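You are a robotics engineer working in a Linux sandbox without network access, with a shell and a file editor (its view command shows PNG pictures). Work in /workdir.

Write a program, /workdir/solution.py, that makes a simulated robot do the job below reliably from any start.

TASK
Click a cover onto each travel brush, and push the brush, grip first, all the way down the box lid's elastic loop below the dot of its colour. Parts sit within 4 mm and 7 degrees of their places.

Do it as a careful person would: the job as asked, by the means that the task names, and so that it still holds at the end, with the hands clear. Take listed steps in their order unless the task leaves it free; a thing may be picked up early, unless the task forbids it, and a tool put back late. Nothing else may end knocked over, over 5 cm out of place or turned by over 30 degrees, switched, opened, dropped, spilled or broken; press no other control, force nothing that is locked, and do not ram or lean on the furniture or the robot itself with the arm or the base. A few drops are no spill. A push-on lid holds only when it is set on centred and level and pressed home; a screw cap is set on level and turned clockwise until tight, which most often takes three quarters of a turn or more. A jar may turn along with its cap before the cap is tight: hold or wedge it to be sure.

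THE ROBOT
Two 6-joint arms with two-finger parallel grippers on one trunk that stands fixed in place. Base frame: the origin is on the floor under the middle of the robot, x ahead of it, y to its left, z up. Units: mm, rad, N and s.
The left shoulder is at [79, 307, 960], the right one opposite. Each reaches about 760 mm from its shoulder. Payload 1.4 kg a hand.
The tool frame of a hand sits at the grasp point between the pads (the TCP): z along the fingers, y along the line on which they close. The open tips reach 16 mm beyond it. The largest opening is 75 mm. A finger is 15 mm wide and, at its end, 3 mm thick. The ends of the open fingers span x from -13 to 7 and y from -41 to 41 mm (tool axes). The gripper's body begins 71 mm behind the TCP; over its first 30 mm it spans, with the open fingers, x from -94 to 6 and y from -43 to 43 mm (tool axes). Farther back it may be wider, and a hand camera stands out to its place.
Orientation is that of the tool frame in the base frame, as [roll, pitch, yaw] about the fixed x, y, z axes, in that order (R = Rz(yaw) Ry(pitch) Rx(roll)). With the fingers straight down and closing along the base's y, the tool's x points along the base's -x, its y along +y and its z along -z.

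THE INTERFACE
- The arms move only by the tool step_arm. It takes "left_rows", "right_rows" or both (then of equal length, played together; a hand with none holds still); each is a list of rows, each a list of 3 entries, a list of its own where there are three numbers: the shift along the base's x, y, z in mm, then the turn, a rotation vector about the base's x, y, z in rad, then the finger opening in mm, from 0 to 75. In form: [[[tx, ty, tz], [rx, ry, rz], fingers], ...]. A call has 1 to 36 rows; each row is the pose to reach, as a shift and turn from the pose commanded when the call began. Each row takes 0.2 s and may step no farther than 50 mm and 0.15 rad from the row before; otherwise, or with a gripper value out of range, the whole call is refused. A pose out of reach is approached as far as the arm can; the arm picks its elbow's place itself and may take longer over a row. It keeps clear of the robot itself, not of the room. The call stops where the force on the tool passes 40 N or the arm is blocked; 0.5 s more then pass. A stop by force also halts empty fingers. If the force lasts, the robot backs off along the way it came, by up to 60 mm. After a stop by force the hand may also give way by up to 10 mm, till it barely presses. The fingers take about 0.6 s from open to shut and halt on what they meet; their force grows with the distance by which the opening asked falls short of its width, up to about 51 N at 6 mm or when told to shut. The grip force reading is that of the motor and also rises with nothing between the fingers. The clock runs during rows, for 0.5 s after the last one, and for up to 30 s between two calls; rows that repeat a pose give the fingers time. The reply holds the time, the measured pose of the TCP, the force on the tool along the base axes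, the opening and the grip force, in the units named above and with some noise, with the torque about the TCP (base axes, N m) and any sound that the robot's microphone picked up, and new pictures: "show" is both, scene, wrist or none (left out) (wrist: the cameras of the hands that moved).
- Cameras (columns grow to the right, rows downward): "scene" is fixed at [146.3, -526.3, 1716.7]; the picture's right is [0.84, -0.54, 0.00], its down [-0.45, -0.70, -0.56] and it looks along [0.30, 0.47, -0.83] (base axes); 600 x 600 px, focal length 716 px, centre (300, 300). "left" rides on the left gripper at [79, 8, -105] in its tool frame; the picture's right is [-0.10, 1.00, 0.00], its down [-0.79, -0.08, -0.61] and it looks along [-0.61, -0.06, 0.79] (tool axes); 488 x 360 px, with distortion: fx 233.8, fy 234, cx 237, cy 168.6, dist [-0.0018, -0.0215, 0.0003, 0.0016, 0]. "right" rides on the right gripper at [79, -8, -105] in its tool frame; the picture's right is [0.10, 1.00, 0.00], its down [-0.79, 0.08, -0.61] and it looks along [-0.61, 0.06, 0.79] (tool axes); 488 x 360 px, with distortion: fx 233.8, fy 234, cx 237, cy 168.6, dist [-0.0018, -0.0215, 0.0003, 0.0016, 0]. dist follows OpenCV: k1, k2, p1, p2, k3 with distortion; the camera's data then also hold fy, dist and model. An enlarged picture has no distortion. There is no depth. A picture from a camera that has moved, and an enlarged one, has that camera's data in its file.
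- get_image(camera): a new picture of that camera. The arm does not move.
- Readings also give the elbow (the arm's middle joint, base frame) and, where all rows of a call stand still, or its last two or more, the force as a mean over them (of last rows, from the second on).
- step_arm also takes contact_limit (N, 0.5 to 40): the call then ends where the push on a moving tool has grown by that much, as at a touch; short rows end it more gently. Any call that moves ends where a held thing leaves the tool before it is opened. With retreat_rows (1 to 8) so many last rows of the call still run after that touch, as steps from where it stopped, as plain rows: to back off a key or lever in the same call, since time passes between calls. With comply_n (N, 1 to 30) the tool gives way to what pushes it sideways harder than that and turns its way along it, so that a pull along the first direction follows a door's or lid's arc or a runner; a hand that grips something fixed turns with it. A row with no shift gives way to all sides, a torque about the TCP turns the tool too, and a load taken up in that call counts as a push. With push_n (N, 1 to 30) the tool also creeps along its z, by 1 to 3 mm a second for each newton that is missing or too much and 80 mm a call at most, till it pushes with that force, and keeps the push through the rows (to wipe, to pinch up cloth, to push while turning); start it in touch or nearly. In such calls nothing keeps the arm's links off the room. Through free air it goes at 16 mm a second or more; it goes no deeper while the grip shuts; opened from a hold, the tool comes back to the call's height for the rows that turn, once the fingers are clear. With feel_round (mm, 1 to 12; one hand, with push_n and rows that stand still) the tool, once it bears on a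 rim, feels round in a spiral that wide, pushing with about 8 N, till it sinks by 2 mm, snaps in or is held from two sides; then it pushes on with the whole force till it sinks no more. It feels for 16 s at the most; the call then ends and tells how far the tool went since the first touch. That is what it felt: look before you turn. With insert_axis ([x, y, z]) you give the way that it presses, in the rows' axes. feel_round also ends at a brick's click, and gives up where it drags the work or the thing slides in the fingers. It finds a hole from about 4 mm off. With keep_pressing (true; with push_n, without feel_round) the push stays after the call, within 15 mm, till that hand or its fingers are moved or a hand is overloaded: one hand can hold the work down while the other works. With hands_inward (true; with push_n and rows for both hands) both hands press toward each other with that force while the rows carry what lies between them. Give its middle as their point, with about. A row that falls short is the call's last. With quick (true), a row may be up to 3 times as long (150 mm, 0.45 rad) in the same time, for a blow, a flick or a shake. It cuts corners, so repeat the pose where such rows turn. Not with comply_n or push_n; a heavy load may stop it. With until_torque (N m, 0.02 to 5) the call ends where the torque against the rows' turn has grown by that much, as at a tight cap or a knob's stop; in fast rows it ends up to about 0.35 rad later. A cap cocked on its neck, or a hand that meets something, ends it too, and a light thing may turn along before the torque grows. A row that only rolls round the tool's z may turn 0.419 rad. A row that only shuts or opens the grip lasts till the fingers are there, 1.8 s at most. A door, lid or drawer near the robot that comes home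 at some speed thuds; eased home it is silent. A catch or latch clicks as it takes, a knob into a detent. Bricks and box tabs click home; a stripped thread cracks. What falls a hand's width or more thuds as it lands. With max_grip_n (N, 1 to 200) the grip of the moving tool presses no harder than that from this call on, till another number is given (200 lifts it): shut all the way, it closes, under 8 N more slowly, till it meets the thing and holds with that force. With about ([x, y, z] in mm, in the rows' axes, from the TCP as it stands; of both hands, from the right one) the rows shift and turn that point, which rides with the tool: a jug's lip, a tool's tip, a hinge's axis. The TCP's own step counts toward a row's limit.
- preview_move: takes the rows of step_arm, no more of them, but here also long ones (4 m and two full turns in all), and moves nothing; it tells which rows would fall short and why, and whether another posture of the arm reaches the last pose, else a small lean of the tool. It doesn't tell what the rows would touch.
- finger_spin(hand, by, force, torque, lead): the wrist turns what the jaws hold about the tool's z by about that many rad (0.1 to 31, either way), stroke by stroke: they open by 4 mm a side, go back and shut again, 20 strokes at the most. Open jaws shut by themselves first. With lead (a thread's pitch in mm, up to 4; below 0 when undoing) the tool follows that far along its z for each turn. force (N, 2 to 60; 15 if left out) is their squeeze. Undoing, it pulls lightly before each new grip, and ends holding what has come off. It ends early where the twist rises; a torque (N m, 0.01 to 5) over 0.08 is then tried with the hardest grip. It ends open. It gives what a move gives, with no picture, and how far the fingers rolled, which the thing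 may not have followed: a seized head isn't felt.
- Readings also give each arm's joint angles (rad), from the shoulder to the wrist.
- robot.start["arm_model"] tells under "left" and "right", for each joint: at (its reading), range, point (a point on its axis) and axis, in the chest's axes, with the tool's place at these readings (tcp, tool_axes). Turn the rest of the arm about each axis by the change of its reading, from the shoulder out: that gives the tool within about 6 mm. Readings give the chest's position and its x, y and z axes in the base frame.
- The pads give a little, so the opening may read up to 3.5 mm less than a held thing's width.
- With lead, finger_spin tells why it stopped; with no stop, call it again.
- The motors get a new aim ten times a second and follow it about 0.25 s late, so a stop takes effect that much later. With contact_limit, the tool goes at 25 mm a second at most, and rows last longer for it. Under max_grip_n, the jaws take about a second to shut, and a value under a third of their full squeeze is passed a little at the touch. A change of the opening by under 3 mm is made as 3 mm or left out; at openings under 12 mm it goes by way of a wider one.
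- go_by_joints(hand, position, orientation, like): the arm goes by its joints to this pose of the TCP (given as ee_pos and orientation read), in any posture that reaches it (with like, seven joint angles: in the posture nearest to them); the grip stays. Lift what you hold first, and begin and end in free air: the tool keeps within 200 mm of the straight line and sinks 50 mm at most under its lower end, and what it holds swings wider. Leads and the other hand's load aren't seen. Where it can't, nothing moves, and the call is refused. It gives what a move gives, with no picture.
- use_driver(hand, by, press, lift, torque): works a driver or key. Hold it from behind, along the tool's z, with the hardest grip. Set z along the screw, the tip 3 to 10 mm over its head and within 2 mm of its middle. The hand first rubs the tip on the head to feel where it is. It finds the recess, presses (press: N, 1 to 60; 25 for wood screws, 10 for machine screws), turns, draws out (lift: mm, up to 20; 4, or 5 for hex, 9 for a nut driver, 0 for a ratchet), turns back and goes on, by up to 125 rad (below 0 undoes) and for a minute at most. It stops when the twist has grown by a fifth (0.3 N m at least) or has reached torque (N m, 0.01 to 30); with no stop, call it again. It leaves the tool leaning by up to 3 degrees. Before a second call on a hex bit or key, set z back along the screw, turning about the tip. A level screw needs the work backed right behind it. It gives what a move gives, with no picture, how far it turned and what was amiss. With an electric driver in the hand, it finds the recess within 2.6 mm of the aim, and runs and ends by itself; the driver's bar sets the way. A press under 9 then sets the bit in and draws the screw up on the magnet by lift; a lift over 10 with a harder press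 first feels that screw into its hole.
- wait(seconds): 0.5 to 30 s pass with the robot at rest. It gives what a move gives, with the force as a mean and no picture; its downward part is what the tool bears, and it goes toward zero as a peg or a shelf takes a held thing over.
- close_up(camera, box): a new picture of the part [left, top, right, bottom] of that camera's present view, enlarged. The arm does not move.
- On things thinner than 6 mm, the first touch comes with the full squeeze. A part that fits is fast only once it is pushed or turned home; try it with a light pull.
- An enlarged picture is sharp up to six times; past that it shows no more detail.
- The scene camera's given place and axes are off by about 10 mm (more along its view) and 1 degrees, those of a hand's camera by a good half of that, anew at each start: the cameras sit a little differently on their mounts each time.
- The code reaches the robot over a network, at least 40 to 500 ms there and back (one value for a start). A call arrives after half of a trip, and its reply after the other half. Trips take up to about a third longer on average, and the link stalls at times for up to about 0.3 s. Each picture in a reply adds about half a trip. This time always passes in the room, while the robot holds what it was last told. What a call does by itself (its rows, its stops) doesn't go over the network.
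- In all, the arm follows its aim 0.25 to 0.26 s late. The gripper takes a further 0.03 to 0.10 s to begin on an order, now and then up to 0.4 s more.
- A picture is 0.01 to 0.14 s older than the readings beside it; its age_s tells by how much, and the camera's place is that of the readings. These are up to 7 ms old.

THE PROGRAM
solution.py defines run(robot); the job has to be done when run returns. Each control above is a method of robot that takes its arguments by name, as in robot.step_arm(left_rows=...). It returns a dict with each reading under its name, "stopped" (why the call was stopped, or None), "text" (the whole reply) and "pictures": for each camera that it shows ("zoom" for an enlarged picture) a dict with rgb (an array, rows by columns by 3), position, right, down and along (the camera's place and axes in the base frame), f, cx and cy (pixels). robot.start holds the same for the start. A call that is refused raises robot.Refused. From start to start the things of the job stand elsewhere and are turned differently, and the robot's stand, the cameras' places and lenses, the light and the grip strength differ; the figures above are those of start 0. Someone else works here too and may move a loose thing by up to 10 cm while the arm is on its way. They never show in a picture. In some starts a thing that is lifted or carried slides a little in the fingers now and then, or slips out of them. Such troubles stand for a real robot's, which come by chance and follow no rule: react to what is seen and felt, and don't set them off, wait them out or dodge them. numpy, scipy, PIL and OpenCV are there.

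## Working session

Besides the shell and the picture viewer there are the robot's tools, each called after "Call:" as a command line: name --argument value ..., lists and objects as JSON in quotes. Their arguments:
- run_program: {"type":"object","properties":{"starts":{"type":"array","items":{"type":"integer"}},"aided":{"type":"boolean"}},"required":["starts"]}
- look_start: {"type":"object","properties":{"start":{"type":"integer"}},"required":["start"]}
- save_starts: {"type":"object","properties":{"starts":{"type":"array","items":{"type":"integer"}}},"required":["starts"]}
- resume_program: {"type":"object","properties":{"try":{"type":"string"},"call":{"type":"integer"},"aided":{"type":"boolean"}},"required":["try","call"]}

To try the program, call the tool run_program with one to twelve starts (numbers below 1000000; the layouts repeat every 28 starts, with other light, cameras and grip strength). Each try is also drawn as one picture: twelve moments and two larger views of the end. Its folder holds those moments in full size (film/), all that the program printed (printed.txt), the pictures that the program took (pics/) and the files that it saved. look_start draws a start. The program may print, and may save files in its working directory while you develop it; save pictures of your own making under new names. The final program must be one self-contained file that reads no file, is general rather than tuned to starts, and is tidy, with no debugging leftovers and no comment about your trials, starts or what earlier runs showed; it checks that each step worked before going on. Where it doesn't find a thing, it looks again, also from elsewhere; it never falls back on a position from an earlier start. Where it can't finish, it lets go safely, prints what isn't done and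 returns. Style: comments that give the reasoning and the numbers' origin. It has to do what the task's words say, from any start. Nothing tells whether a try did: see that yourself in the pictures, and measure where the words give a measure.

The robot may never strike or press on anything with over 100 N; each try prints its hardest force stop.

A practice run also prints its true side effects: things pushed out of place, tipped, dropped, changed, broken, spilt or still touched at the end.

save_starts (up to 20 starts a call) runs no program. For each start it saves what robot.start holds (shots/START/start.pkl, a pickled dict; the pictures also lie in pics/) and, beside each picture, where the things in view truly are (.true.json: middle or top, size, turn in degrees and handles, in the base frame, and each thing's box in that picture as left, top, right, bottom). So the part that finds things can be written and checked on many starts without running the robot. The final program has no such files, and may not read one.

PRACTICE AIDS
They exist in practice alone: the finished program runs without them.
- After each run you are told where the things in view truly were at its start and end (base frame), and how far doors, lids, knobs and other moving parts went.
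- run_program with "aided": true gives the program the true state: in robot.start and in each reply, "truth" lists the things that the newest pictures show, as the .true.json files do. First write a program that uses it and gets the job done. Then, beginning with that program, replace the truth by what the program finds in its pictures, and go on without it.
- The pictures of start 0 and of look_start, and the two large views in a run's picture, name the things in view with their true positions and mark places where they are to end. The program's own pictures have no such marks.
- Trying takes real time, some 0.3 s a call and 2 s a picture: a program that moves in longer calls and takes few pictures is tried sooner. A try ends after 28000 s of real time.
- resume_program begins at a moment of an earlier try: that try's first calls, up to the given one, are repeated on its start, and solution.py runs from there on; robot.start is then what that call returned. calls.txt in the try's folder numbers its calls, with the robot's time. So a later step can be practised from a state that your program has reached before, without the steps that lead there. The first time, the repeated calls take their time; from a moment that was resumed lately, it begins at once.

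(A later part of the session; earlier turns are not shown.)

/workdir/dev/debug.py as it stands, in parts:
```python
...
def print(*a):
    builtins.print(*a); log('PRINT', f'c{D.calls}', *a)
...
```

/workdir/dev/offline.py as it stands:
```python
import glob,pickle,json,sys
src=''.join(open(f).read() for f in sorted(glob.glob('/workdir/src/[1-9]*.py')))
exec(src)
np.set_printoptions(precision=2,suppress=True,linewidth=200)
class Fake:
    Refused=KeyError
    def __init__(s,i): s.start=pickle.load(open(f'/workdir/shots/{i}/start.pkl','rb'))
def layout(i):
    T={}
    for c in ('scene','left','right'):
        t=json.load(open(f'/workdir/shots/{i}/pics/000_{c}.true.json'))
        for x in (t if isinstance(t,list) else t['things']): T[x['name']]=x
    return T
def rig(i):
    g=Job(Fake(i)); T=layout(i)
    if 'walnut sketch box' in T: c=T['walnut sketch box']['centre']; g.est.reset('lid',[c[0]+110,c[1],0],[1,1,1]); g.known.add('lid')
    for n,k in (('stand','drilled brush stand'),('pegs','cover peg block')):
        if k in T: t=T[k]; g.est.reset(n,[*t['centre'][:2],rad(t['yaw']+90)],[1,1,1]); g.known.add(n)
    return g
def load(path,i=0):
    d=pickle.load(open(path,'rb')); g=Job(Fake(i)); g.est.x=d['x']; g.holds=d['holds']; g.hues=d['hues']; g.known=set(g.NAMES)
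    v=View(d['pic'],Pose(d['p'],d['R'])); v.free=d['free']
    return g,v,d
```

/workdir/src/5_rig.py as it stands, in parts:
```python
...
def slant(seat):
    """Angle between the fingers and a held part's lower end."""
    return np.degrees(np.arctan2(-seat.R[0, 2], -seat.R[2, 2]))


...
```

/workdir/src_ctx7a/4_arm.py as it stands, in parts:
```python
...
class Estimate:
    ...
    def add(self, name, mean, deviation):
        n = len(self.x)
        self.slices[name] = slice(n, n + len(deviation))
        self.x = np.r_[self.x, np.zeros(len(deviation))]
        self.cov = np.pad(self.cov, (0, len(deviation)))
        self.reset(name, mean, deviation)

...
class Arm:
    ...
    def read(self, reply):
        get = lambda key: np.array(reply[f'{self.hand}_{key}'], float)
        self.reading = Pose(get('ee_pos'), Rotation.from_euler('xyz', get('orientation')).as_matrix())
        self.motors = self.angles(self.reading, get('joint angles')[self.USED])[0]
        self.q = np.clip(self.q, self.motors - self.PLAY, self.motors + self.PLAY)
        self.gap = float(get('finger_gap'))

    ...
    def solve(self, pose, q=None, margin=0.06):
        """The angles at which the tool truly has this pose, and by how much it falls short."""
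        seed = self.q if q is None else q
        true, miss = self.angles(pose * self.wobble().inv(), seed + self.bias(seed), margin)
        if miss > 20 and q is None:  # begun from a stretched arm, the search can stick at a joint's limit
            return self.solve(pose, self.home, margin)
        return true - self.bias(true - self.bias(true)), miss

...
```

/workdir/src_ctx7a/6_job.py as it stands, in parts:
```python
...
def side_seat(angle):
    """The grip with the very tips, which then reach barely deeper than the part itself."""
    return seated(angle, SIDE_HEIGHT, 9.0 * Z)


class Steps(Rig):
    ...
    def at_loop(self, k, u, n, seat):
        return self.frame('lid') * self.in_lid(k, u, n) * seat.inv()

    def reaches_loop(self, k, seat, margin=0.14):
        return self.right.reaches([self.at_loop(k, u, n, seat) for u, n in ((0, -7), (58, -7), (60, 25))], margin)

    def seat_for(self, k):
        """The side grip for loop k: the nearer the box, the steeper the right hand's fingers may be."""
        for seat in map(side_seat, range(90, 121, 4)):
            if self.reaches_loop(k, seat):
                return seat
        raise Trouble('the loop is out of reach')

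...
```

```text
truly, at the end (base frame, mm): walnut sketch box middle [340.0, 10.0, 760.0], turned -90.0 degrees; red travel brush middle [499.0, 62.0, 805.0], turned -160.0 degrees; yellow travel brush middle [500.0, 27.0, 806.0], turned -161.0 degrees; green travel brush middle [501.0, -7.0, 807.0], turned -143.0 degrees; blue travel brush middle [502.0, -41.0, 807.0], turned -161.0 degrees; brass travel cover middle [530.0, 27.0, 827.0], turned -92.0 degrees; brass travel cover middle [530.0, -41.0, 827.0], turned -93.0 degrees; brass travel cover middle [530.0, 62.0, 827.0], turned -100.0 degrees; brass travel cover middle [530.0, -8.0, 827.0], turned -76.0 degrees; cover peg block middle [363.0, -207.0, 759.0], turned -76.0 degrees; drilled brush stand middle [368.0, 237.0, 757.0], turned -99.0 degrees; blue brush loop middle [482.0, -41.0, 795.0], slid to 0.1 (shut 0.0, open 3.0); first toggle clip middle [520.0, -545.0, 773.0], turned to 115.0 degrees (shut 0.0, open 115.0); green brush loop middle [482.0, -7.0, 795.0], slid to 0.2 (shut 0.0, open 3.0); third toggle clip middle [603.0, -497.0, 773.0], turned to 115.0 degrees (shut 0.0, open 115.0); label middle [566.0, 595.0, 815.0], turned -90.0 degrees
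truly, parts that move: blue brush loop slides from 0 (shut) to 3 (open) mm: -0 at the start, -0 to 0.9 on the way, 0.1 at the end; green brush loop slides from 0 (shut) to 3 (open) mm: -0 at the start, -0 to 0.8 on the way, 0.2 at the end; yellow brush loop slides from 0 (shut) to 3 (open) mm: -0 at the start, -0 to 0.6 on the way, 0.1 at the end; red brush loop slides from 0 (shut) to 3 (open) mm: -0 at the start, -0 to 0.7 on the way, 0.1 at the end; walnut box lid turns from 0 (shut) to 145 (open) degrees: 145 at the start, 145 to 145 on the way, 145 at the end; third toggle clip turns from 0 (shut) to 115 (open) degrees: 115 at the start, 115 to 115 on the way, 115 at the end; first toggle clip turns from 0 (shut) to 115 (open) degrees: 115 at the start, 115 to 115 on the way, 115 at the end
Done: a covered brush of the right colour was seen at the bottom of each loop.

start 47862: the program ran to its end; ended at 922 s after 495 calls; force stops 0; side effects: none; picture: runs/032_start47862/film.png
truly, at the start (base frame, mm): walnut sketch box middle [340.0, 60.0, 760.0], turned -90.0 degrees; red travel brush middle [397.0, 276.0, 798.0], turned -102.0 degrees; yellow travel brush middle [413.0, 354.0, 799.0], turned -102.0 degrees; green travel brush middle [388.0, 237.0, 800.0], turned -102.0 degrees; blue travel brush middle [405.0, 315.0, 801.0], turned -102.0 degrees; brass travel cover middle [406.0, -98.0, 798.0], turned -84.0 degrees; brass travel cover middle [410.0, -138.0, 798.0], turned -84.0 degrees; brass travel cover middle [414.0, -178.0, 798.0], turned -84.0 degrees; brass travel cover middle [418.0, -218.0, 798.0], turned -84.0 degrees; cover peg block middle [412.0, -158.0, 759.0], turned -84.0 degrees; drilled brush stand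 middle [401.0, 296.0, 757.0], turned -102.0 degrees; blue brush loop middle [482.0, 9.0, 795.0], slid to -0.0 (shut 0.0, open 3.0); green brush loop middle [482.0, 43.0, 795.0], slid to -0.0 (shut 0.0, open 3.0); yellow brush loop middle [482.0, 77.0, 795.0], slid to -0.0 (shut 0.0, open 3.0); red brush loop middle [482.0, 111.0, 795.0], slid to -0.0 (shut 0.0, open 3.0); walnut box lid middle [547.0, 60.0, 832.0], turned to 145.0 degrees (shut 0.0, open 145.0)
truly, at the end (base frame, mm): walnut sketch box middle [340.0, 60.0, 760.0], turned -90.0 degrees; red travel brush middle [499.0, 111.0, 805.0], turned -161.0 degrees; yellow travel brush middle [500.0, 78.0, 806.0], turned 161.0 degrees; green travel brush middle [501.0, 42.0, 806.0], turned -160.0 degrees; blue travel brush middle [502.0, 10.0, 807.0], turned 161.0 degrees; brass travel cover middle [530.0, 78.0, 827.0], turned -99.0 degrees; brass travel cover middle [530.0, 10.0, 827.0], turned -109.0 degrees; brass travel cover middle [530.0, 110.0, 827.0], turned -98.0 degrees; brass travel cover middle [530.0, 42.0, 827.0], turned -102.0 degrees; drilled brush stand middle [401.0, 296.0, 757.0], turned -102.0 degrees; cover peg block middle [413.0, -157.0, 759.0], turned -84.0 degrees; third toggle clip middle [603.0, -447.0, 773.0], turned to 115.0 degrees (shut 0.0, open 115.0); red brush loop middle [482.0, 111.0, 795.0], slid to 0.1 (shut 0.0, open 3.0); steel brush washer middle [572.0, -495.0, 773.0], turned -90.0 degrees; blue brush loop middle [482.0, 9.0, 795.0], slid to 0.1 (shut 0.0, open 3.0); yellow brush loop middle [482.0, 77.0, 795.0], slid to 0.1 (shut 0.0, open 3.0)
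truly, parts that move: blue brush loop slides from 0 (shut) to 3 (open) mm: -0 at the start, -0 to 0.7 on the way, 0.1 at the end; green brush loop slides from 0 (shut) to 3 (open) mm: -0 at the start, -0 to 0.5 on the way, 0.1 at the end; yellow brush loop slides from 0 (shut) to 3 (open) mm: -0 at the start, -0 to 0.7 on the way, 0.1 at the end; red brush loop slides from 0 (shut) to 3 (open) mm: -0 at the start, -0 to 0.5 on the way, 0.1 at the end; walnut box lid turns from 0 (shut) to 145 (open) degrees: 145 at the start, 145 to 145 on the way, 145 at the end; first toggle clip turns from 0 (shut) to 115 (open) degrees: 115 at the start, 115 to 115 on the way, 115 at the end; third toggle clip turns from 0 (shut) to 115 (open) degrees: 115 at the start, 115 to 115 on the way, 115 at the end
Done: a covered brush of the right colour was seen at the bottom of each loop.

start 72895: the program ran to its end; ended at 736 s after 433 calls; force stops 0; side effects: none; picture: runs/032_start72895/film.png
truly, at the start (base frame, mm): walnut sketch box middle [290.0, -140.0, 760.0], turned -90.0 degrees; red travel brush middle [302.0, 59.0, 798.0], turned -100.0 degrees; yellow travel brush middle [315.0, 138.0, 799.0], turned -100.0 degrees; green travel brush middle [295.0, 20.0, 800.0], turned -100.0 degrees; blue travel brush middle [308.0, 99.0, 801.0], turned -100.0 degrees; brass travel cover middle [313.0, -310.0, 798.0], turned -67.0 degrees; brass travel cover middle [329.0, -347.0, 798.0], turned -67.0 degrees; brass travel cover middle [344.0, -384.0, 798.0], turned -67.0 degrees; brass travel cover middle [360.0, -421.0, 798.0], turned -67.0 degrees; cover peg block middle [337.0, -365.0, 759.0], turned -67.0 degrees; blue brush loop middle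 [432.0, -191.0, 795.0], slid to -0.0 (shut 0.0, open 3.0); drilled brush stand middle [305.0, 79.0, 757.0], turned -100.0 degrees; green brush loop middle [432.0, -157.0, 795.0], slid to -0.0 (shut 0.0, open 3.0); red brush loop middle [432.0, -89.0, 795.0], slid to -0.0 (shut 0.0, open 3.0); yellow brush loop middle [432.0, -123.0, 795.0], slid to -0.0 (shut 0.0, open 3.0); walnut box lid middle [497.0, -140.0, 832.0], turned to 145.0 degrees (shut 0.0, open 145.0)
truly, at the end (base frame, mm): walnut sketch box middle [290.0, -140.0, 760.0], turned -90.0 degrees; red travel brush middle [449.0, -89.0, 805.0], turned -119.0 degrees; yellow travel brush middle [450.0, -123.0, 806.0], turned -130.0 degrees; green travel brush middle [451.0, -157.0, 806.0], turned -131.0 degrees; blue travel brush middle [452.0, -190.0, 807.0], turned -131.0 degrees; brass travel cover middle [480.0, -123.0, 827.0], turned 15.0 degrees; brass travel cover middle [480.0, -190.0, 827.0], turned -25.0 degrees; brass travel cover middle [480.0, -89.0, 827.0], turned -56.0 degrees; brass travel cover middle [480.0, -157.0, 827.0], turned -17.0 degrees; cover peg block middle [337.0, -365.0, 759.0], turned -67.0 degrees; blue brush loop middle [432.0, -191.0, 795.0], slid to 0.1 (shut 0.0, open 3.0); green brush loop middle [432.0, -157.0, 795.0], slid to 0.1 (shut 0.0, open 3.0); walnut box lid middle [497.0, -140.0, 832.0], turned to 145.0 degrees (shut 0.0, open 145.0); yellow brush loop middle [432.0, -123.0, 795.0], slid to 0.1 (shut 0.0, open 3.0); red brush loop middle [432.0, -89.0, 795.0], slid to 0.2 (shut 0.0, open 3.0); label middle [516.0, 445.0, 815.0], turned -90.0 degrees
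truly, parts that move: blue brush loop slides from 0 (shut) to 3 (open) mm: -0 at the start, -0 to 0.6 on the way, 0.1 at the end; green brush loop slides from 0 (shut) to 3 (open) mm: -0 at the start, -0 to 0.4 on the way, 0.1 at the end; red brush loop slides from 0 (shut) to 3 (open) mm: -0 at the start, -0 to 0.4 on the way, 0.2 at the end; yellow brush loop slides from 0 (shut) to 3 (open) mm: -0 at the start, -0 to 0.6 on the way, 0.1 at the end; walnut box lid turns from 0 (shut) to 145 (open) degrees: 145 at the start, 145 to 145 on the way, 145 at the end; first toggle clip turns from 0 (shut) to 115 (open) degrees: 115 at the start, 115 to 115 on the way, 115 at the end; third toggle clip turns from 0 (shut) to 115 (open) degrees: 115 at the start, 115 to 115 on the way, 115 at the end
Done: a covered brush of the right colour was seen at the bottom of each loop.

start 109520: the program ran to its end; ended at 770 s after 481 calls; force stops 0; side effects: none; picture: runs/032_start109520/film.png
truly, at the start (base frame, mm): walnut sketch box middle [440.0, -90.0, 760.0], turned -90.0 degrees; red travel brush middle [486.0, 119.0, 798.0], turned -95.0 degrees; yellow travel brush middle [493.0, 199.0, 799.0], turned -95.0 degrees; green travel brush middle [483.0, 79.0, 800.0], turned -95.0 degrees; blue travel brush middle [489.0, 159.0, 801.0], turned -95.0 degrees; brass travel cover middle [487.0, -255.0, 798.0], turned -95.0 degrees; brass travel cover middle [483.0, -295.0, 798.0], turned -95.0 degrees; brass travel cover middle [480.0, -335.0, 798.0], turned -95.0 degrees; brass travel cover middle [477.0, -375.0, 798.0], turned -95.0 degrees; cover peg block middle [482.0, -315.0, 759.0], turned -95.0 degrees; drilled brush stand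 middle [488.0, 139.0, 757.0], turned -95.0 degrees; label middle [666.0, 495.0, 815.0], turned -90.0 degrees
truly, at the end (base frame, mm): walnut sketch box middle [440.0, -90.0, 760.0], turned -90.0 degrees; red travel brush middle [599.0, -39.0, 805.0], turned -131.0 degrees; yellow travel brush middle [600.0, -73.0, 806.0], turned -149.0 degrees; green travel brush middle [601.0, -107.0, 806.0], turned -131.0 degrees; blue travel brush middle [602.0, -141.0, 807.0], turned -131.0 degrees; brass travel cover middle [630.0, -73.0, 827.0], turned -110.0 degrees; brass travel cover middle [630.0, -141.0, 827.0], turned -97.0 degrees; brass travel cover middle [630.0, -40.0, 827.0], turned -86.0 degrees; brass travel cover middle [630.0, -107.0, 827.0], turned -98.0 degrees; cover peg block middle [482.0, -315.0, 759.0], turned -95.0 degrees; blue brush loop middle [582.0, -141.0, 795.0], slid to 0.1 (shut 0.0, open 3.0); green brush loop middle [582.0, -107.0, 795.0], slid to 0.1 (shut 0.0, open 3.0); drilled brush stand middle [488.0, 139.0, 757.0], turned -95.0 degrees; yellow brush loop middle [582.0, -73.0, 795.0], slid to 0.2 (shut 0.0, open 3.0)
truly, parts that move: red brush loop slides from 0 (shut) to 3 (open) mm: -0 at the start, -0 to 0.7 on the way, 0.1 at the end; yellow brush loop slides from 0 (shut) to 3 (open) mm: -0 at the start, -0 to 0.7 on the way, 0.2 at the end; blue brush loop slides from 0 (shut) to 3 (open) mm: -0 at the start, -0 to 0.8 on the way, 0.1 at the end; green brush loop slides from 0 (shut) to 3 (open) mm: -0 at the start, -0 to 1.2 on the way, 0.1 at the end; walnut box lid turns from 0 (shut) to 145 (open) degrees: 145 at the start, 145 to 145 on the way, 145 at the end; first toggle clip turns from 0 (shut) to 115 (open)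 degrees: 115 at the start, 115 to 115 on the way, 115 at the end; third toggle clip turns from 0 (shut) to 115 (open) degrees: 115 at the start, 115 to 115 on the way, 115 at the end
Done: a covered brush of the right colour was seen at the bottom of each loop.

start 151410: the program ran to its end; ended at 1556 s after 773 calls; force stops 0; side effects: none; picture: runs/032_start151410/film.png
truly, at the start (base frame, mm): walnut sketch box middle [390.0, -40.0, 760.0], turned -90.0 degrees; red travel brush middle [461.0, 166.0, 798.0], turned -80.0 degrees; yellow travel brush middle [447.0, 245.0, 799.0], turned -80.0 degrees; green travel brush middle [468.0, 127.0, 800.0], turned -80.0 degrees; blue travel brush middle [454.0, 206.0, 801.0], turned -80.0 degrees; brass travel cover middle [442.0, -192.0, 798.0], turned -85.0 degrees; brass travel cover middle [445.0, -232.0, 798.0], turned -85.0 degrees; brass travel cover middle [448.0, -272.0, 798.0], turned -85.0 degrees; brass travel cover middle [452.0, -312.0, 798.0], turned -85.0 degrees; cover peg block middle [447.0, -252.0, 759.0], turned -85.0 degrees; label middle [616.0, 545.0, 815.0], turned -90.0 degrees; drilled brush stand middle [458.0, 186.0, 757.0], turned -80.0 degrees; first toggle clip middle [570.0, -595.0, 773.0], turned to 115.0 degrees (shut 0.0, open 115.0)
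truly, at the end (base frame, mm): walnut sketch box middle [390.0, -40.0, 760.0], turned -90.0 degrees; red travel brush middle [549.0, 11.0, 805.0], turned 49.0 degrees; yellow travel brush middle [550.0, -23.0, 806.0], turned -131.0 degrees; green travel brush middle [551.0, -57.0, 806.0], turned -130.0 degrees; blue travel brush middle [552.0, -90.0, 807.0], turned -130.0 degrees; brass travel cover middle [581.0, -23.0, 827.0], turned -94.0 degrees; brass travel cover middle [581.0, -91.0, 827.0], turned -101.0 degrees; brass travel cover middle [581.0, 11.0, 827.0], turned 80.0 degrees; brass travel cover middle [581.0, -58.0, 827.0], turned -100.0 degrees; cover peg block middle [447.0, -253.0, 759.0], turned -85.0 degrees; drilled brush stand middle [458.0, 186.0, 757.0], turned -80.0 degrees; blue brush loop middle [532.0, -91.0, 795.0], slid to 0.1 (shut 0.0, open 3.0); green brush loop middle [532.0, -57.0, 795.0], slid to 0.1 (shut 0.0, open 3.0); yellow brush loop middle [532.0, -23.0, 795.0], slid to 0.1 (shut 0.0, open 3.0); label middle [616.0, 545.0, 815.0], turned -90.0 degrees; walnut box lid middle [597.0, -40.0, 832.0], turned to 145.0 degrees (shut 0.0, open 145.0)
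truly, parts that move: first toggle clip turns from 0 (shut) to 115 (open) degrees: 115 at the start, 115 to 115 on the way, 115 at the end; red brush loop slides from 0 (shut) to 3 (open) mm: -0 at the start, -0 to 0.4 on the way, 0.1 at the end; yellow brush loop slides from 0 (shut) to 3 (open) mm: -0 at the start, -0 to 0.7 on the way, 0.1 at the end; green brush loop slides from 0 (shut) to 3 (open) mm: -0 at the start, -0 to 0.7 on the way, 0.1 at the end; walnut box lid turns from 0 (shut) to 145 (open) degrees: 145 at the start, 145 to 145 on the way, 145 at the end; blue brush loop slides from 0 (shut) to 3 (open) mm: -0 at the start, -0 to 0.9 on the way, 0.1 at the end; third toggle clip turns from 0 (shut) to 115 (open) degrees: 115 at the start, 115 to 115 on the way, 115 at the end
Done: a covered brush of the right colour was seen at the bottom of each loop.

start 205004: the program ran to its end; ended at 864 s after 479 calls; force stops 0; side effects: none; picture: runs/032_start205004/film.png
truly, at the start (base frame, mm): walnut sketch box middle [340.0, -40.0, 760.0], turned -90.0 degrees; red travel brush middle [410.0, 152.0, 798.0], turned -96.0 degrees; yellow travel brush middle [417.0, 232.0, 799.0], turned -96.0 degrees; green travel brush middle [406.0, 113.0, 800.0], turned -96.0 degrees; blue travel brush middle [414.0, 192.0, 801.0], turned -96.0 degrees; brass travel cover middle [348.0, -206.0, 798.0], turned -63.0 degrees; brass travel cover middle [366.0, -242.0, 798.0], turned -63.0 degrees; brass travel cover middle [384.0, -278.0, 798.0], turned -63.0 degrees; brass travel cover middle [402.0, -314.0, 798.0], turned -63.0 degrees; cover peg block middle [375.0, -260.0, 759.0], turned -63.0 degrees; blue brush loop middle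 [482.0, -91.0, 795.0], slid to -0.0 (shut 0.0, open 3.0); green brush loop middle [482.0, -57.0, 795.0], slid to -0.0 (shut 0.0, open 3.0); yellow brush loop middle [482.0, -23.0, 795.0], slid to -0.0 (shut 0.0, open 3.0); walnut box lid middle [547.0, -40.0, 832.0], turned to 145.0 degrees (shut 0.0, open 145.0); red brush loop middle [482.0, 11.0, 795.0], slid to -0.0 (shut 0.0, open 3.0); label middle [566.0, 545.0, 815.0], turned -90.0 degrees
truly, at the end (base frame, mm): walnut sketch box middle [340.0, -40.0, 760.0], turned -90.0 degrees; red travel brush middle [499.0, 11.0, 805.0], turned -131.0 degrees; yellow travel brush middle [500.0, -23.0, 806.0], turned -161.0 degrees; green travel brush middle [501.0, -57.0, 806.0], turned -127.0 degrees; blue travel brush middle [502.0, -91.0, 807.0], turned -131.0 degrees; brass travel cover middle [530.0, -23.0, 827.0], turned -73.0 degrees; brass travel cover middle [530.0, -92.0, 827.0], turned -81.0 degrees; brass travel cover middle [530.0, 11.0, 827.0], turned -80.0 degrees; brass travel cover middle [530.0, -57.0, 827.0], turned -79.0 degrees; cover peg block middle [374.0, -261.0, 759.0], turned -63.0 degrees; drilled brush stand middle [412.0, 172.0, 757.0], turned -96.0 degrees; blue brush loop middle [482.0, -91.0, 795.0], slid to 0.1 (shut 0.0, open 3.0); green brush loop middle [482.0, -57.0, 795.0], slid to 0.2 (shut 0.0, open 3.0); label middle [566.0, 545.0, 815.0], turned -90.0 degrees; yellow brush loop middle [482.0, -23.0, 795.0], slid to 0.1 (shut 0.0, open 3.0); walnut box lid middle [547.0, -40.0, 832.0], turned to 145.0 degrees (shut 0.0, open 145.0)
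truly, parts that move: blue brush loop slides from 0 (shut) to 3 (open) mm: -0 at the start, -0 to 0.6 on the way, 0.1 at the end; green brush loop slides from 0 (shut) to 3 (open) mm: -0 at the start, -0 to 1.2 on the way, 0.2 at the end; yellow brush loop slides from 0 (shut) to 3 (open) mm: -0 at the start, -0 to 0.8 on the way, 0.1 at the end; walnut box lid turns from 0 (shut) to 145 (open) degrees: 145 at the start, 145 to 145 on the way, 145 at the end; red brush loop slides from 0 (shut) to 3 (open) mm: -0 at the start, -0 to 0.5 on the way, 0.1 at the end; first toggle clip turns from 0 (shut) to 115 (open) degrees: 115 at the start, 115 to 115 on the way, 115 at the end; third toggle clip turns from 0 (shut) to 115 (open) degrees: 115 at the start, 115 to 115 on the way, 115 at the end
Done: a covered brush of the right colour was seen at the bottom of each loop.

start 274501: the program ran to its end; ended at 741 s after 418 calls; force stops 0; side effects: none; picture: runs/032_start274501/film.png
truly, at the start (base frame, mm): walnut sketch box middle [290.0, -90.0, 760.0], turned -90.0 degrees; red travel brush middle [316.0, 125.0, 798.0], turned -83.0 degrees; yellow travel brush middle [306.0, 205.0, 799.0], turned -83.0 degrees; green travel brush middle [320.0, 85.0, 800.0], turned -83.0 degrees; blue travel brush middle [311.0, 165.0, 801.0], turned -83.0 degrees; brass travel cover middle [356.0, -265.0, 798.0], turned -96.0 degrees; brass travel cover middle [351.0, -305.0, 798.0], turned -96.0 degrees; brass travel cover middle [347.0, -344.0, 798.0], turned -96.0 degrees; brass travel cover middle [342.0, -384.0, 798.0], turned -96.0 degrees; blue brush loop middle [432.0, -141.0, 795.0], slid to -0.0 (shut 0.0, open 3.0); drilled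 brush stand middle [313.0, 145.0, 757.0], turned -83.0 degrees; green brush loop middle [432.0, -107.0, 795.0], slid to -0.0 (shut 0.0, open 3.0); cover peg block middle [349.0, -324.0, 759.0], turned -96.0 degrees; red brush loop middle [432.0, -39.0, 795.0], slid to -0.0 (shut 0.0, open 3.0); walnut box lid middle [497.0, -90.0, 832.0], turned to 145.0 degrees (shut 0.0, open 145.0); yellow brush loop middle [432.0, -73.0, 795.0], slid to -0.0 (shut 0.0, open 3.0)
truly, at the end (base frame, mm): walnut sketch box middle [290.0, -90.0, 760.0], turned -90.0 degrees; red travel brush middle [449.0, -39.0, 805.0], turned -112.0 degrees; yellow travel brush middle [450.0, -72.0, 806.0], turned -131.0 degrees; green travel brush middle [451.0, -107.0, 807.0], turned -112.0 degrees; blue travel brush middle [452.0, -141.0, 807.0], turned -111.0 degrees; brass travel cover middle [480.0, -72.0, 827.0], turned -98.0 degrees; brass travel cover middle [480.0, -141.0, 827.0], turned -83.0 degrees; brass travel cover middle [480.0, -39.0, 827.0], turned -79.0 degrees; brass travel cover middle [480.0, -107.0, 827.0], turned -71.0 degrees; cover peg block middle [349.0, -324.0, 759.0], turned -97.0 degrees; blue brush loop middle [432.0, -141.0, 795.0], slid to 0.1 (shut 0.0, open 3.0); green brush loop middle [432.0, -107.0, 795.0], slid to 0.1 (shut 0.0, open 3.0); label middle [516.0, 495.0, 815.0], turned -90.0 degrees; drilled brush stand middle [313.0, 145.0, 757.0], turned -83.0 degrees; yellow brush loop middle [432.0, -73.0, 795.0], slid to 0.1 (shut 0.0, open 3.0); walnut box lid middle [497.0, -90.0, 832.0], turned to 145.0 degrees (shut 0.0, open 145.0)
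truly, parts that move: blue brush loop slides from 0 (shut) to 3 (open) mm: -0 at the start, -0 to 0.6 on the way, 0.1 at the end; green brush loop slides from 0 (shut) to 3 (open) mm: -0 at the start, -0 to 0.4 on the way, 0.1 at the end; red brush loop slides from 0 (shut) to 3 (open) mm: -0 at the start, -0 to 0.3 on the way, 0.1 at the end; walnut box lid turns from 0 (shut) to 145 (open) degrees: 145 at the start, 145 to 145 on the way, 145 at the end; yellow brush loop slides from 0 (shut) to 3 (open) mm: -0 at the start, -0 to 0.3 on the way, 0.1 at the end; first toggle clip turns from 0 (shut) to 115 (open) degrees: 115 at the start, 115 to 115 on the way, 115 at the end; third toggle clip turns from 0 (shut) to 115 (open) degrees: 115 at the start, 115 to 115 on the way, 115 at the end
Done: a covered brush of the right colour was seen at the bottom of each loop.

start 336214: the program ran to its end; ended at 937 s after 529 calls; force stops 0; side effects: none; picture: runs/032_start336214/film.png
truly, at the start (base frame, mm): walnut sketch box middle [440.0, -40.0, 760.0], turned -90.0 degrees; red travel brush middle [510.0, 174.0, 798.0], turned -80.0 degrees; yellow travel brush middle [496.0, 253.0, 799.0], turned -80.0 degrees; green travel brush middle [517.0, 134.0, 800.0], turned -80.0 degrees; blue travel brush middle [503.0, 213.0, 801.0], turned -80.0 degrees; brass travel cover middle [449.0, -214.0, 798.0], turned -80.0 degrees; brass travel cover middle [456.0, -253.0, 798.0], turned -80.0 degrees; brass travel cover middle [463.0, -293.0, 798.0], turned -80.0 degrees; brass travel cover middle [470.0, -332.0, 798.0], turned -80.0 degrees; cover peg block middle [459.0, -273.0, 759.0], turned -80.0 degrees; drilled brush stand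 middle [507.0, 194.0, 757.0], turned -80.0 degrees; label middle [666.0, 545.0, 815.0], turned -90.0 degrees
truly, at the end (base frame, mm): walnut sketch box middle [440.0, -40.0, 760.0], turned -90.0 degrees; red travel brush middle [600.0, 11.0, 805.0], turned -130.0 degrees; yellow travel brush middle [600.0, -24.0, 806.0], turned -131.0 degrees; green travel brush middle [601.0, -58.0, 806.0], turned -132.0 degrees; blue travel brush middle [602.0, -91.0, 807.0], turned -131.0 degrees; brass travel cover middle [631.0, -24.0, 827.0], turned -93.0 degrees; brass travel cover middle [631.0, -91.0, 827.0], turned -97.0 degrees; brass travel cover middle [631.0, 11.0, 827.0], turned -106.0 degrees; brass travel cover middle [631.0, -58.0, 827.0], turned -93.0 degrees; cover peg block middle [459.0, -273.0, 759.0], turned -80.0 degrees; drilled brush stand middle [507.0, 194.0, 757.0], turned -80.0 degrees; blue brush loop middle [582.0, -91.0, 795.0], slid to 0.1 (shut 0.0, open 3.0); green brush loop middle [582.0, -57.0, 795.0], slid to 0.1 (shut 0.0, open 3.0)
truly, parts that move: red brush loop slides from 0 (shut) to 3 (open) mm: -0 at the start, -0 to 1.1 on the way, 0.1 at the end; yellow brush loop slides from 0 (shut) to 3 (open) mm: -0 at the start, -0 to 0.6 on the way, 0.1 at the end; green brush loop slides from 0 (shut) to 3 (open) mm: -0 at the start, -0 to 0.8 on the way, 0.1 at the end; blue brush loop slides from 0 (shut) to 3 (open) mm: -0 at the start, -0 to 0.9 on the way, 0.1 at the end; walnut box lid turns from 0 (shut) to 145 (open) degrees: 145 at the start, 145 to 145 on the way, 145 at the end; first toggle clip turns from 0 (shut) to 115 (open) degrees: 115 at the start, 115 to 115 on the way, 115 at the end; third toggle clip turns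 from 0 (shut) to 115 (open) degrees: 115 at the start, 115 to 115 on the way, 115 at the end
Done: a covered brush of the right colour was seen at the bottom of each loop.

start 420383: the program ran to its end; ended at 855 s after 490 calls; force stops 0; side effects: none; picture: runs/032_start420383/film.png
truly, at the start (base frame, mm): walnut sketch box middle [340.0, 10.0, 760.0], turned -90.0 degrees; red travel brush middle [380.0, 232.0, 798.0], turned -67.0 degrees; yellow travel brush middle [349.0, 305.0, 799.0], turned -67.0 degrees; green travel brush middle [395.0, 195.0, 800.0], turned -67.0 degrees; blue travel brush middle [365.0, 269.0, 801.0], turned -67.0 degrees; brass travel cover middle [415.0, -161.0, 798.0], turned -106.0 degrees; brass travel cover middle [404.0, -199.0, 798.0], turned -106.0 degrees; brass travel cover middle [393.0, -238.0, 798.0], turned -106.0 degrees; brass travel cover middle [381.0, -276.0, 798.0], turned -106.0 degrees; red brush loop middle [482.0, 61.0, 795.0], slid to -0.0 (shut 0.0, open 3.0); drilled brush stand middle [372.0, 250.0, 757.0], turned -67.0 degrees; yellow brush loop middle [482.0, 27.0, 795.0], slid to -0.0 (shut 0.0, open 3.0); green brush loop middle [482.0, -7.0, 795.0], slid to -0.0 (shut 0.0, open 3.0); blue brush loop middle [482.0, -41.0, 795.0], slid to -0.0 (shut 0.0, open 3.0); walnut box lid middle [547.0, 10.0, 832.0], turned to 145.0 degrees (shut 0.0, open 145.0); first toggle clip middle [520.0, -545.0, 773.0], turned to 115.0 degrees (shut 0.0, open 115.0)
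truly, at the end (base frame, mm): walnut sketch box middle [340.0, 10.0, 760.0], turned -90.0 degrees; red travel brush middle [499.0, 61.0, 805.0], turned -112.0 degrees; yellow travel brush middle [500.0, 27.0, 806.0], turned -131.0 degrees; green travel brush middle [501.0, -7.0, 806.0], turned -117.0 degrees; blue travel brush middle [502.0, -40.0, 807.0], turned -130.0 degrees; brass travel cover middle [530.0, 27.0, 827.0], turned -96.0 degrees; brass travel cover middle [530.0, -40.0, 827.0], turned -101.0 degrees; brass travel cover middle [530.0, 60.0, 827.0], turned -95.0 degrees; brass travel cover middle [530.0, -7.0, 827.0], turned -115.0 degrees; cover peg block middle [398.0, -218.0, 759.0], turned -106.0 degrees; drilled brush stand middle [372.0, 250.0, 757.0], turned -67.0 degrees; blue brush loop middle [482.0, -41.0, 795.0], slid to 0.1 (shut 0.0, open 3.0); first toggle clip middle [520.0, -545.0, 773.0], turned to 115.0 degrees (shut 0.0, open 115.0); green brush loop middle [482.0, -7.0, 795.0], slid to 0.2 (shut 0.0, open 3.0); third toggle clip middle [603.0, -497.0, 773.0], turned to 115.0 degrees (shut 0.0, open 115.0); label middle [566.0, 595.0, 815.0], turned -90.0 degrees
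truly, parts that move: red brush loop slides from 0 (shut) to 3 (open) mm: -0 at the start, -0 to 0.4 on the way, 0.1 at the end; yellow brush loop slides from 0 (shut) to 3 (open) mm: -0 at the start, -0 to 0.1 on the way, 0.1 at the end; green brush loop slides from 0 (shut) to 3 (open) mm: -0 at the start, -0 to 0.3 on the way, 0.2 at the end; blue brush loop slides from 0 (shut) to 3 (open) mm: -0 at the start, -0 to 0.7 on the way, 0.1 at the end; walnut box lid turns from 0 (shut) to 145 (open) degrees: 145 at the start, 145 to 145 on the way, 145 at the end; first toggle clip turns from 0 (shut) to 115 (open) degrees: 115 at the start, 115 to 115 on the way, 115 at the end; third toggle clip turns from 0 (shut) to 115 (open) degrees: 115 at the start, 115 to 115 on the way, 115 at the end
Done: a covered brush of the right colour was seen at the bottom of each loop.
```

View /workdir/runs/032_start151410/film.png

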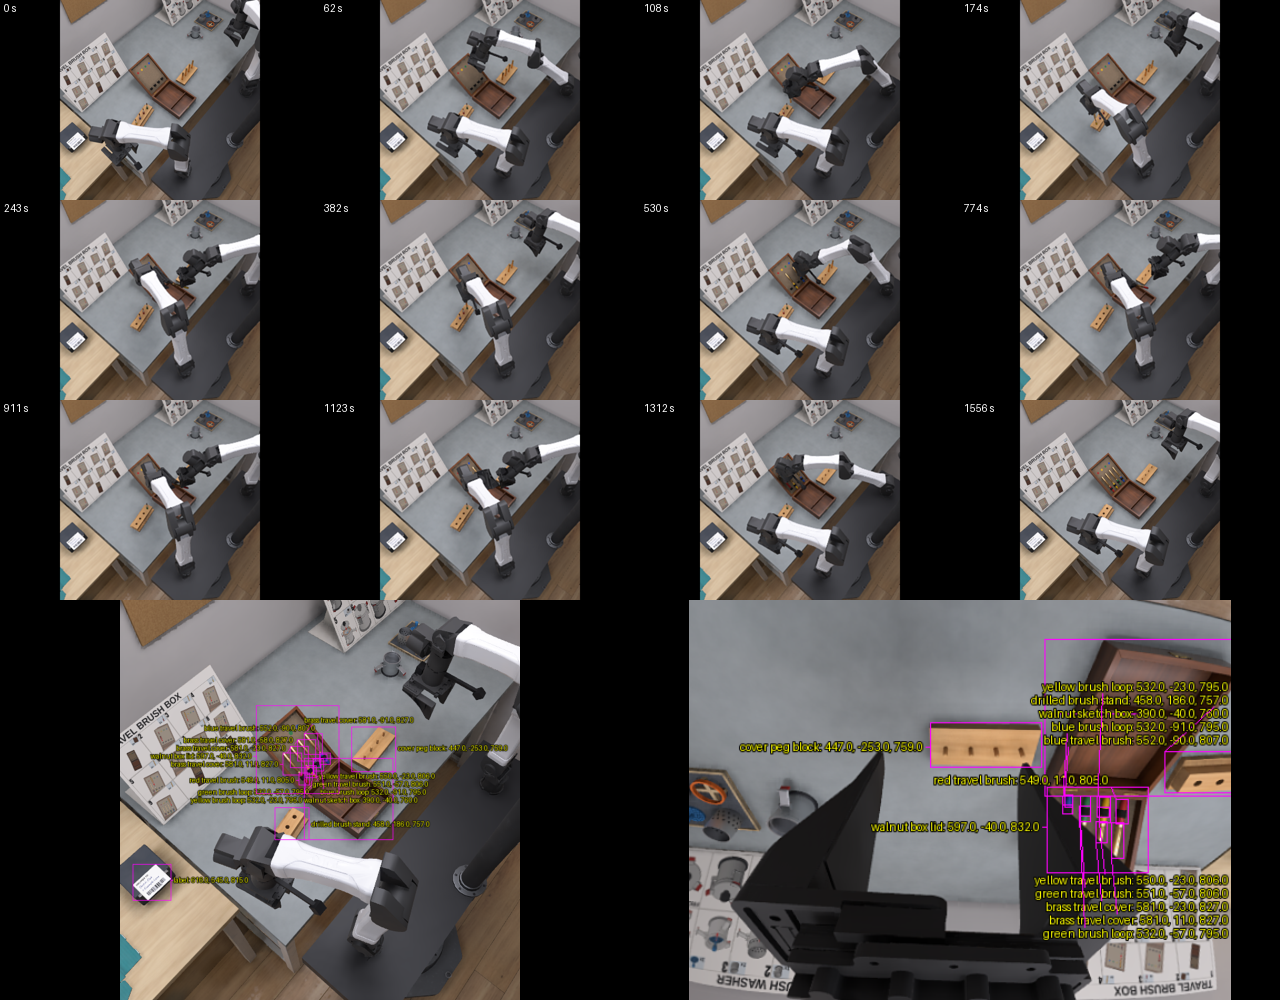

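```bash
cd /workdir; md5sum solution.py; ls runs/032_start151410 runs/032_start151410/film; ls runs/032_start151410/pics/*.png | wc -l; cat dev/mont.py; ls runs/032_start151410/pics/*.png | xargs -n1 basename | tr '\n' ' ' | sed 's/_zoom.png//g'
```

```text
7c3a61e6cbfbf6425ded52ed9baa6227  solution.py
runs/032_start151410:
calls.txt
film
film.png
pics
printed.txt
solution.py

runs/032_start151410/film:
00_0s.png
01_62s.png
02_108s.png
03_174s.png
04_243s.png
05_382s.png
06_530s.png
07_774s.png
08_911s.png
09_1123s.png
10_1312s.png
11_1556s.png
244
import sys,glob
from PIL import Image,ImageDraw
# mont.py out cols cell files...
out,cols,cell=sys.argv[1],int(sys.argv[2]),int(sys.argv[3]); fs=sys.argv[4:]
ims=[Image.open(f).convert('RGB') for f in fs]
ims=[i.resize((cell,int(i.height*cell/i.width)),Image.LANCZOS) for i in ims]
rows=[ims[i:i+cols] for i in range(0,len(ims),cols)]
H=sum(max(i.height for i in r) for r in rows)
W=Image.new('RGB',(cols*cell,H)); y=0;k=0
for r in rows:
    for j,i in enumerate(r):
        W.paste(i,(j*cell,y)); ImageDraw.Draw(W).text((j*cell+3,y+3),'/'.join(fs[k].split('/')[-2:])[:-4],fill=(255,255,0)); k+=1
    y+=max(i.height for i in r)
W.save(out)
000_left.png 000_right.png 000_scene.png 002 003 005 008 009 010 014 015 019 020 023 024 028 032 035 038 040 041 045 053 054 057 058 060 061 079 081 082 084 092 093 094 096 098 100 101 128 129 130 133 135 137 144 150 152 155 156 169 170 183 185 187 188 192 198 199 202 203 205 206 223 225 226 230 237 238 239 241 242 244 245 268 269 270 272 274 276 281 286 288 290 291 296 297 314 316 318 319 328 334 335 337 338 341 342 356 358 359 363 369 370 371 373 374 376 377 396 397 398 401 403 405 409 414 416 419 421 425 430 435 437 440 442 445 450 452 454 456 458 464 466 468 470 474 479 481 484 486 490 495 497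 499 501 505 511 513 515 517 519 523 528 530 533 535 537 542 544 546 548 552 558 560 562 564 567 572 574 576 578 587 592 594 596 598 600 605 607 609 611 614 619 621 623 625 627 632 634 636 638 641 647 649 651 653 659 664 666 668 670 676 681 683 685 687 690 695 697 699 700 713 714 715 731 733 735 736 740 747 748 750 751 753 754 770 772 773 775 787 788 789 791 793 795 797 802 804 806 807 819 820 834 
```

```bash
cd /workdir && cat > /tmp/t1.py <<'E'
exec(open('/workdir/dev/offline.py').read())
seen=set()
for i in range(28):
    g=rig(i); key=tuple(g.est['lid'][:2])
    if key in seen: continue
    seen.add(key); a=g.right
    a.q=a.solve(g.PARK['right'])[0]
    for k in (0,3):
        s=g.seat_for(k)
        qs=np.array([a.solve(g.at_loop(k,u,n,s))[0] for u,n in ((0,-7),(58,-7),(60,25))])
        row=''.join('#' if g.reaches_loop(k,side_seat(x)) else '+' if g.reaches_loop(k,side_seat(x),0.07) else '.' for x in range(78,130,2))
        print(i,key,k,'slant %.0f'%slant(s),row,'min',qs.min(0),'max',qs.max(0))
E
python3 /tmp/t1.py | sed 's/np.float64//g'
```

```text
0 ((550.0), (-140.0)) 0 slant 90 ...####################### min [0.2  0.83 0.91 0.33 1.69 0.17] max [0.22 1.01 1.37 0.63 1.7  0.18]
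0 ((550.0), (-140.0)) 3 slant 90 ......#################### min [0.38 0.97 0.23 0.48 1.79 0.32] max [0.42 1.35 1.1  0.97 1.8  0.35]
1 ((450.0), (-140.0)) 0 slant 90 ########################## min [0.25 0.5  1.64 0.09 1.71 0.21] max [0.28 0.59 1.93 0.36 1.73 0.23]
1 ((450.0), (-140.0)) 3 slant 90 ########################## min [0.46 0.64 1.4  0.23 1.83 0.39] max [0.51 0.73 1.71 0.49 1.85 0.43]
2 ((400.0), (10.0)) 0 slant 90 ########################## min [0.6  0.58 1.51 0.26 1.9  0.52] max [0.67 0.67 1.77 0.5  1.93 0.58]
2 ((400.0), (10.0)) 3 slant 90 .######################### min [0.77 0.85 0.97 0.53 1.98 0.67] max [0.83 0.96 1.3  0.78 2.01 0.73]
3 ((550.0), (-40.0)) 0 slant 90 ......#################### min [0.38 0.97 0.23 0.48 1.78 0.32] max [0.41 1.35 1.11 0.97 1.8  0.34]
3 ((550.0), (-40.0)) 3 slant 106 .............############# min [0.57 1.02 0.65 0.17 2.01 0.39] max [0.62 1.21 1.15 0.46 2.04 0.42]
4 ((500.0), (10.0)) 0 slant 90 ....###################### min [0.5  0.88 0.8  0.44 1.85 0.42] max [0.55 1.06 1.26 0.74 1.87 0.46]
4 ((500.0), (10.0)) 3 slant 102 ...........############### min [0.69 1.04 0.52 0.35 2.05 0.51] max [0.74 1.24 1.07 0.66 2.09 0.56]
5 ((450.0), (10.0)) 0 slant 90 ########################## min [0.55 0.73 1.22 0.33 1.87 0.46] max [0.6  0.83 1.54 0.58 1.9  0.51]
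5 ((450.0), (10.0)) 3 slant 90 ......#################### min [0.7  1.   0.32 0.63 1.95 0.61] max [0.76 1.3  1.02 1.02 1.98 0.66]
8 ((550.0), (-90.0)) 0 slant 90 ....###################### min [0.29 0.89 0.74 0.39 1.74 0.24] max [0.32 1.09 1.26 0.7  1.75 0.27]
8 ((550.0), (-90.0)) 3 slant 98 .........################# min [0.48 0.97 0.6  0.31 1.89 0.36] max [0.52 1.19 1.16 0.64 1.92 0.4 ]
10 ((450.0), (60.0)) 0 slant 90 ..######################## min [0.63 0.84 0.96 0.45 1.92 0.54] max [0.69 0.97 1.33 0.72 1.94 0.59]
10 ((450.0), (60.0)) 3 slant 102 ............############## min [0.81 1.06 0.5  0.45 2.13 0.62] max [0.88 1.25 1.01 0.75 2.17 0.68]
11 ((400.0), (-140.0)) 0 slant 90 #########################+ min [0.28 0.33 1.9  0.01 1.73 0.23] max [0.32 0.43 2.16 0.28 1.75 0.27]
11 ((400.0), (-140.0)) 3 slant 90 ########################## min [0.51 0.48 1.67 0.16 1.86 0.43] max [0.57 0.57 1.93 0.41 1.89 0.49]
14 ((500.0), (-40.0)) 0 slant 90 .######################### min [0.41 0.79 1.06 0.33 1.8  0.35] max [0.45 0.92 1.45 0.61 1.83 0.38]
14 ((500.0), (-40.0)) 3 slant 94 .......################### min [0.59 0.97 0.6  0.45 1.93 0.48] max [0.64 1.18 1.13 0.76 1.96 0.53]
16 ((450.0), (-40.0)) 0 slant 90 ########################## min [0.46 0.64 1.41 0.23 1.83 0.38] max [0.51 0.73 1.71 0.48 1.85 0.43]
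16 ((450.0), (-40.0)) 3 slant 90 ..######################## min [0.63 0.85 0.94 0.46 1.92 0.54] max [0.69 0.98 1.32 0.73 1.94 0.59]
17 ((400.0), (-90.0)) 0 slant 90 ########################## min [0.4  0.39 1.8  0.08 1.8  0.33] max [0.45 0.49 2.06 0.33 1.82 0.38]
17 ((400.0), (-90.0)) 3 slant 90 ########################## min [0.61 0.58 1.5  0.26 1.9  0.52] max [0.67 0.67 1.76 0.5  1.94 0.58]
25 ((550.0), (10.0)) 0 slant 98 .........################# min [0.48 0.97 0.61 0.31 1.89 0.36] max [0.52 1.19 1.17 0.63 1.92 0.4 ]
25 ((550.0), (10.0)) 3 slant 114 .................######### min [0.66 1.11 0.54 0.05 2.13 0.38] max [0.72 1.31 1.06 0.36 2.17 0.42]
27 ((600.0), (-90.0)) 0 slant 98 ..........################ min [0.28 0.99 0.43 0.27 1.76 0.21] max [0.31 1.28 1.14 0.68 1.78 0.23]
27 ((600.0), (-90.0)) 3 slant 110 ...............########### min [0.46 1.06 0.58 0.03 1.95 0.28] max [0.5  1.27 1.14 0.37 1.98 0.31]
```

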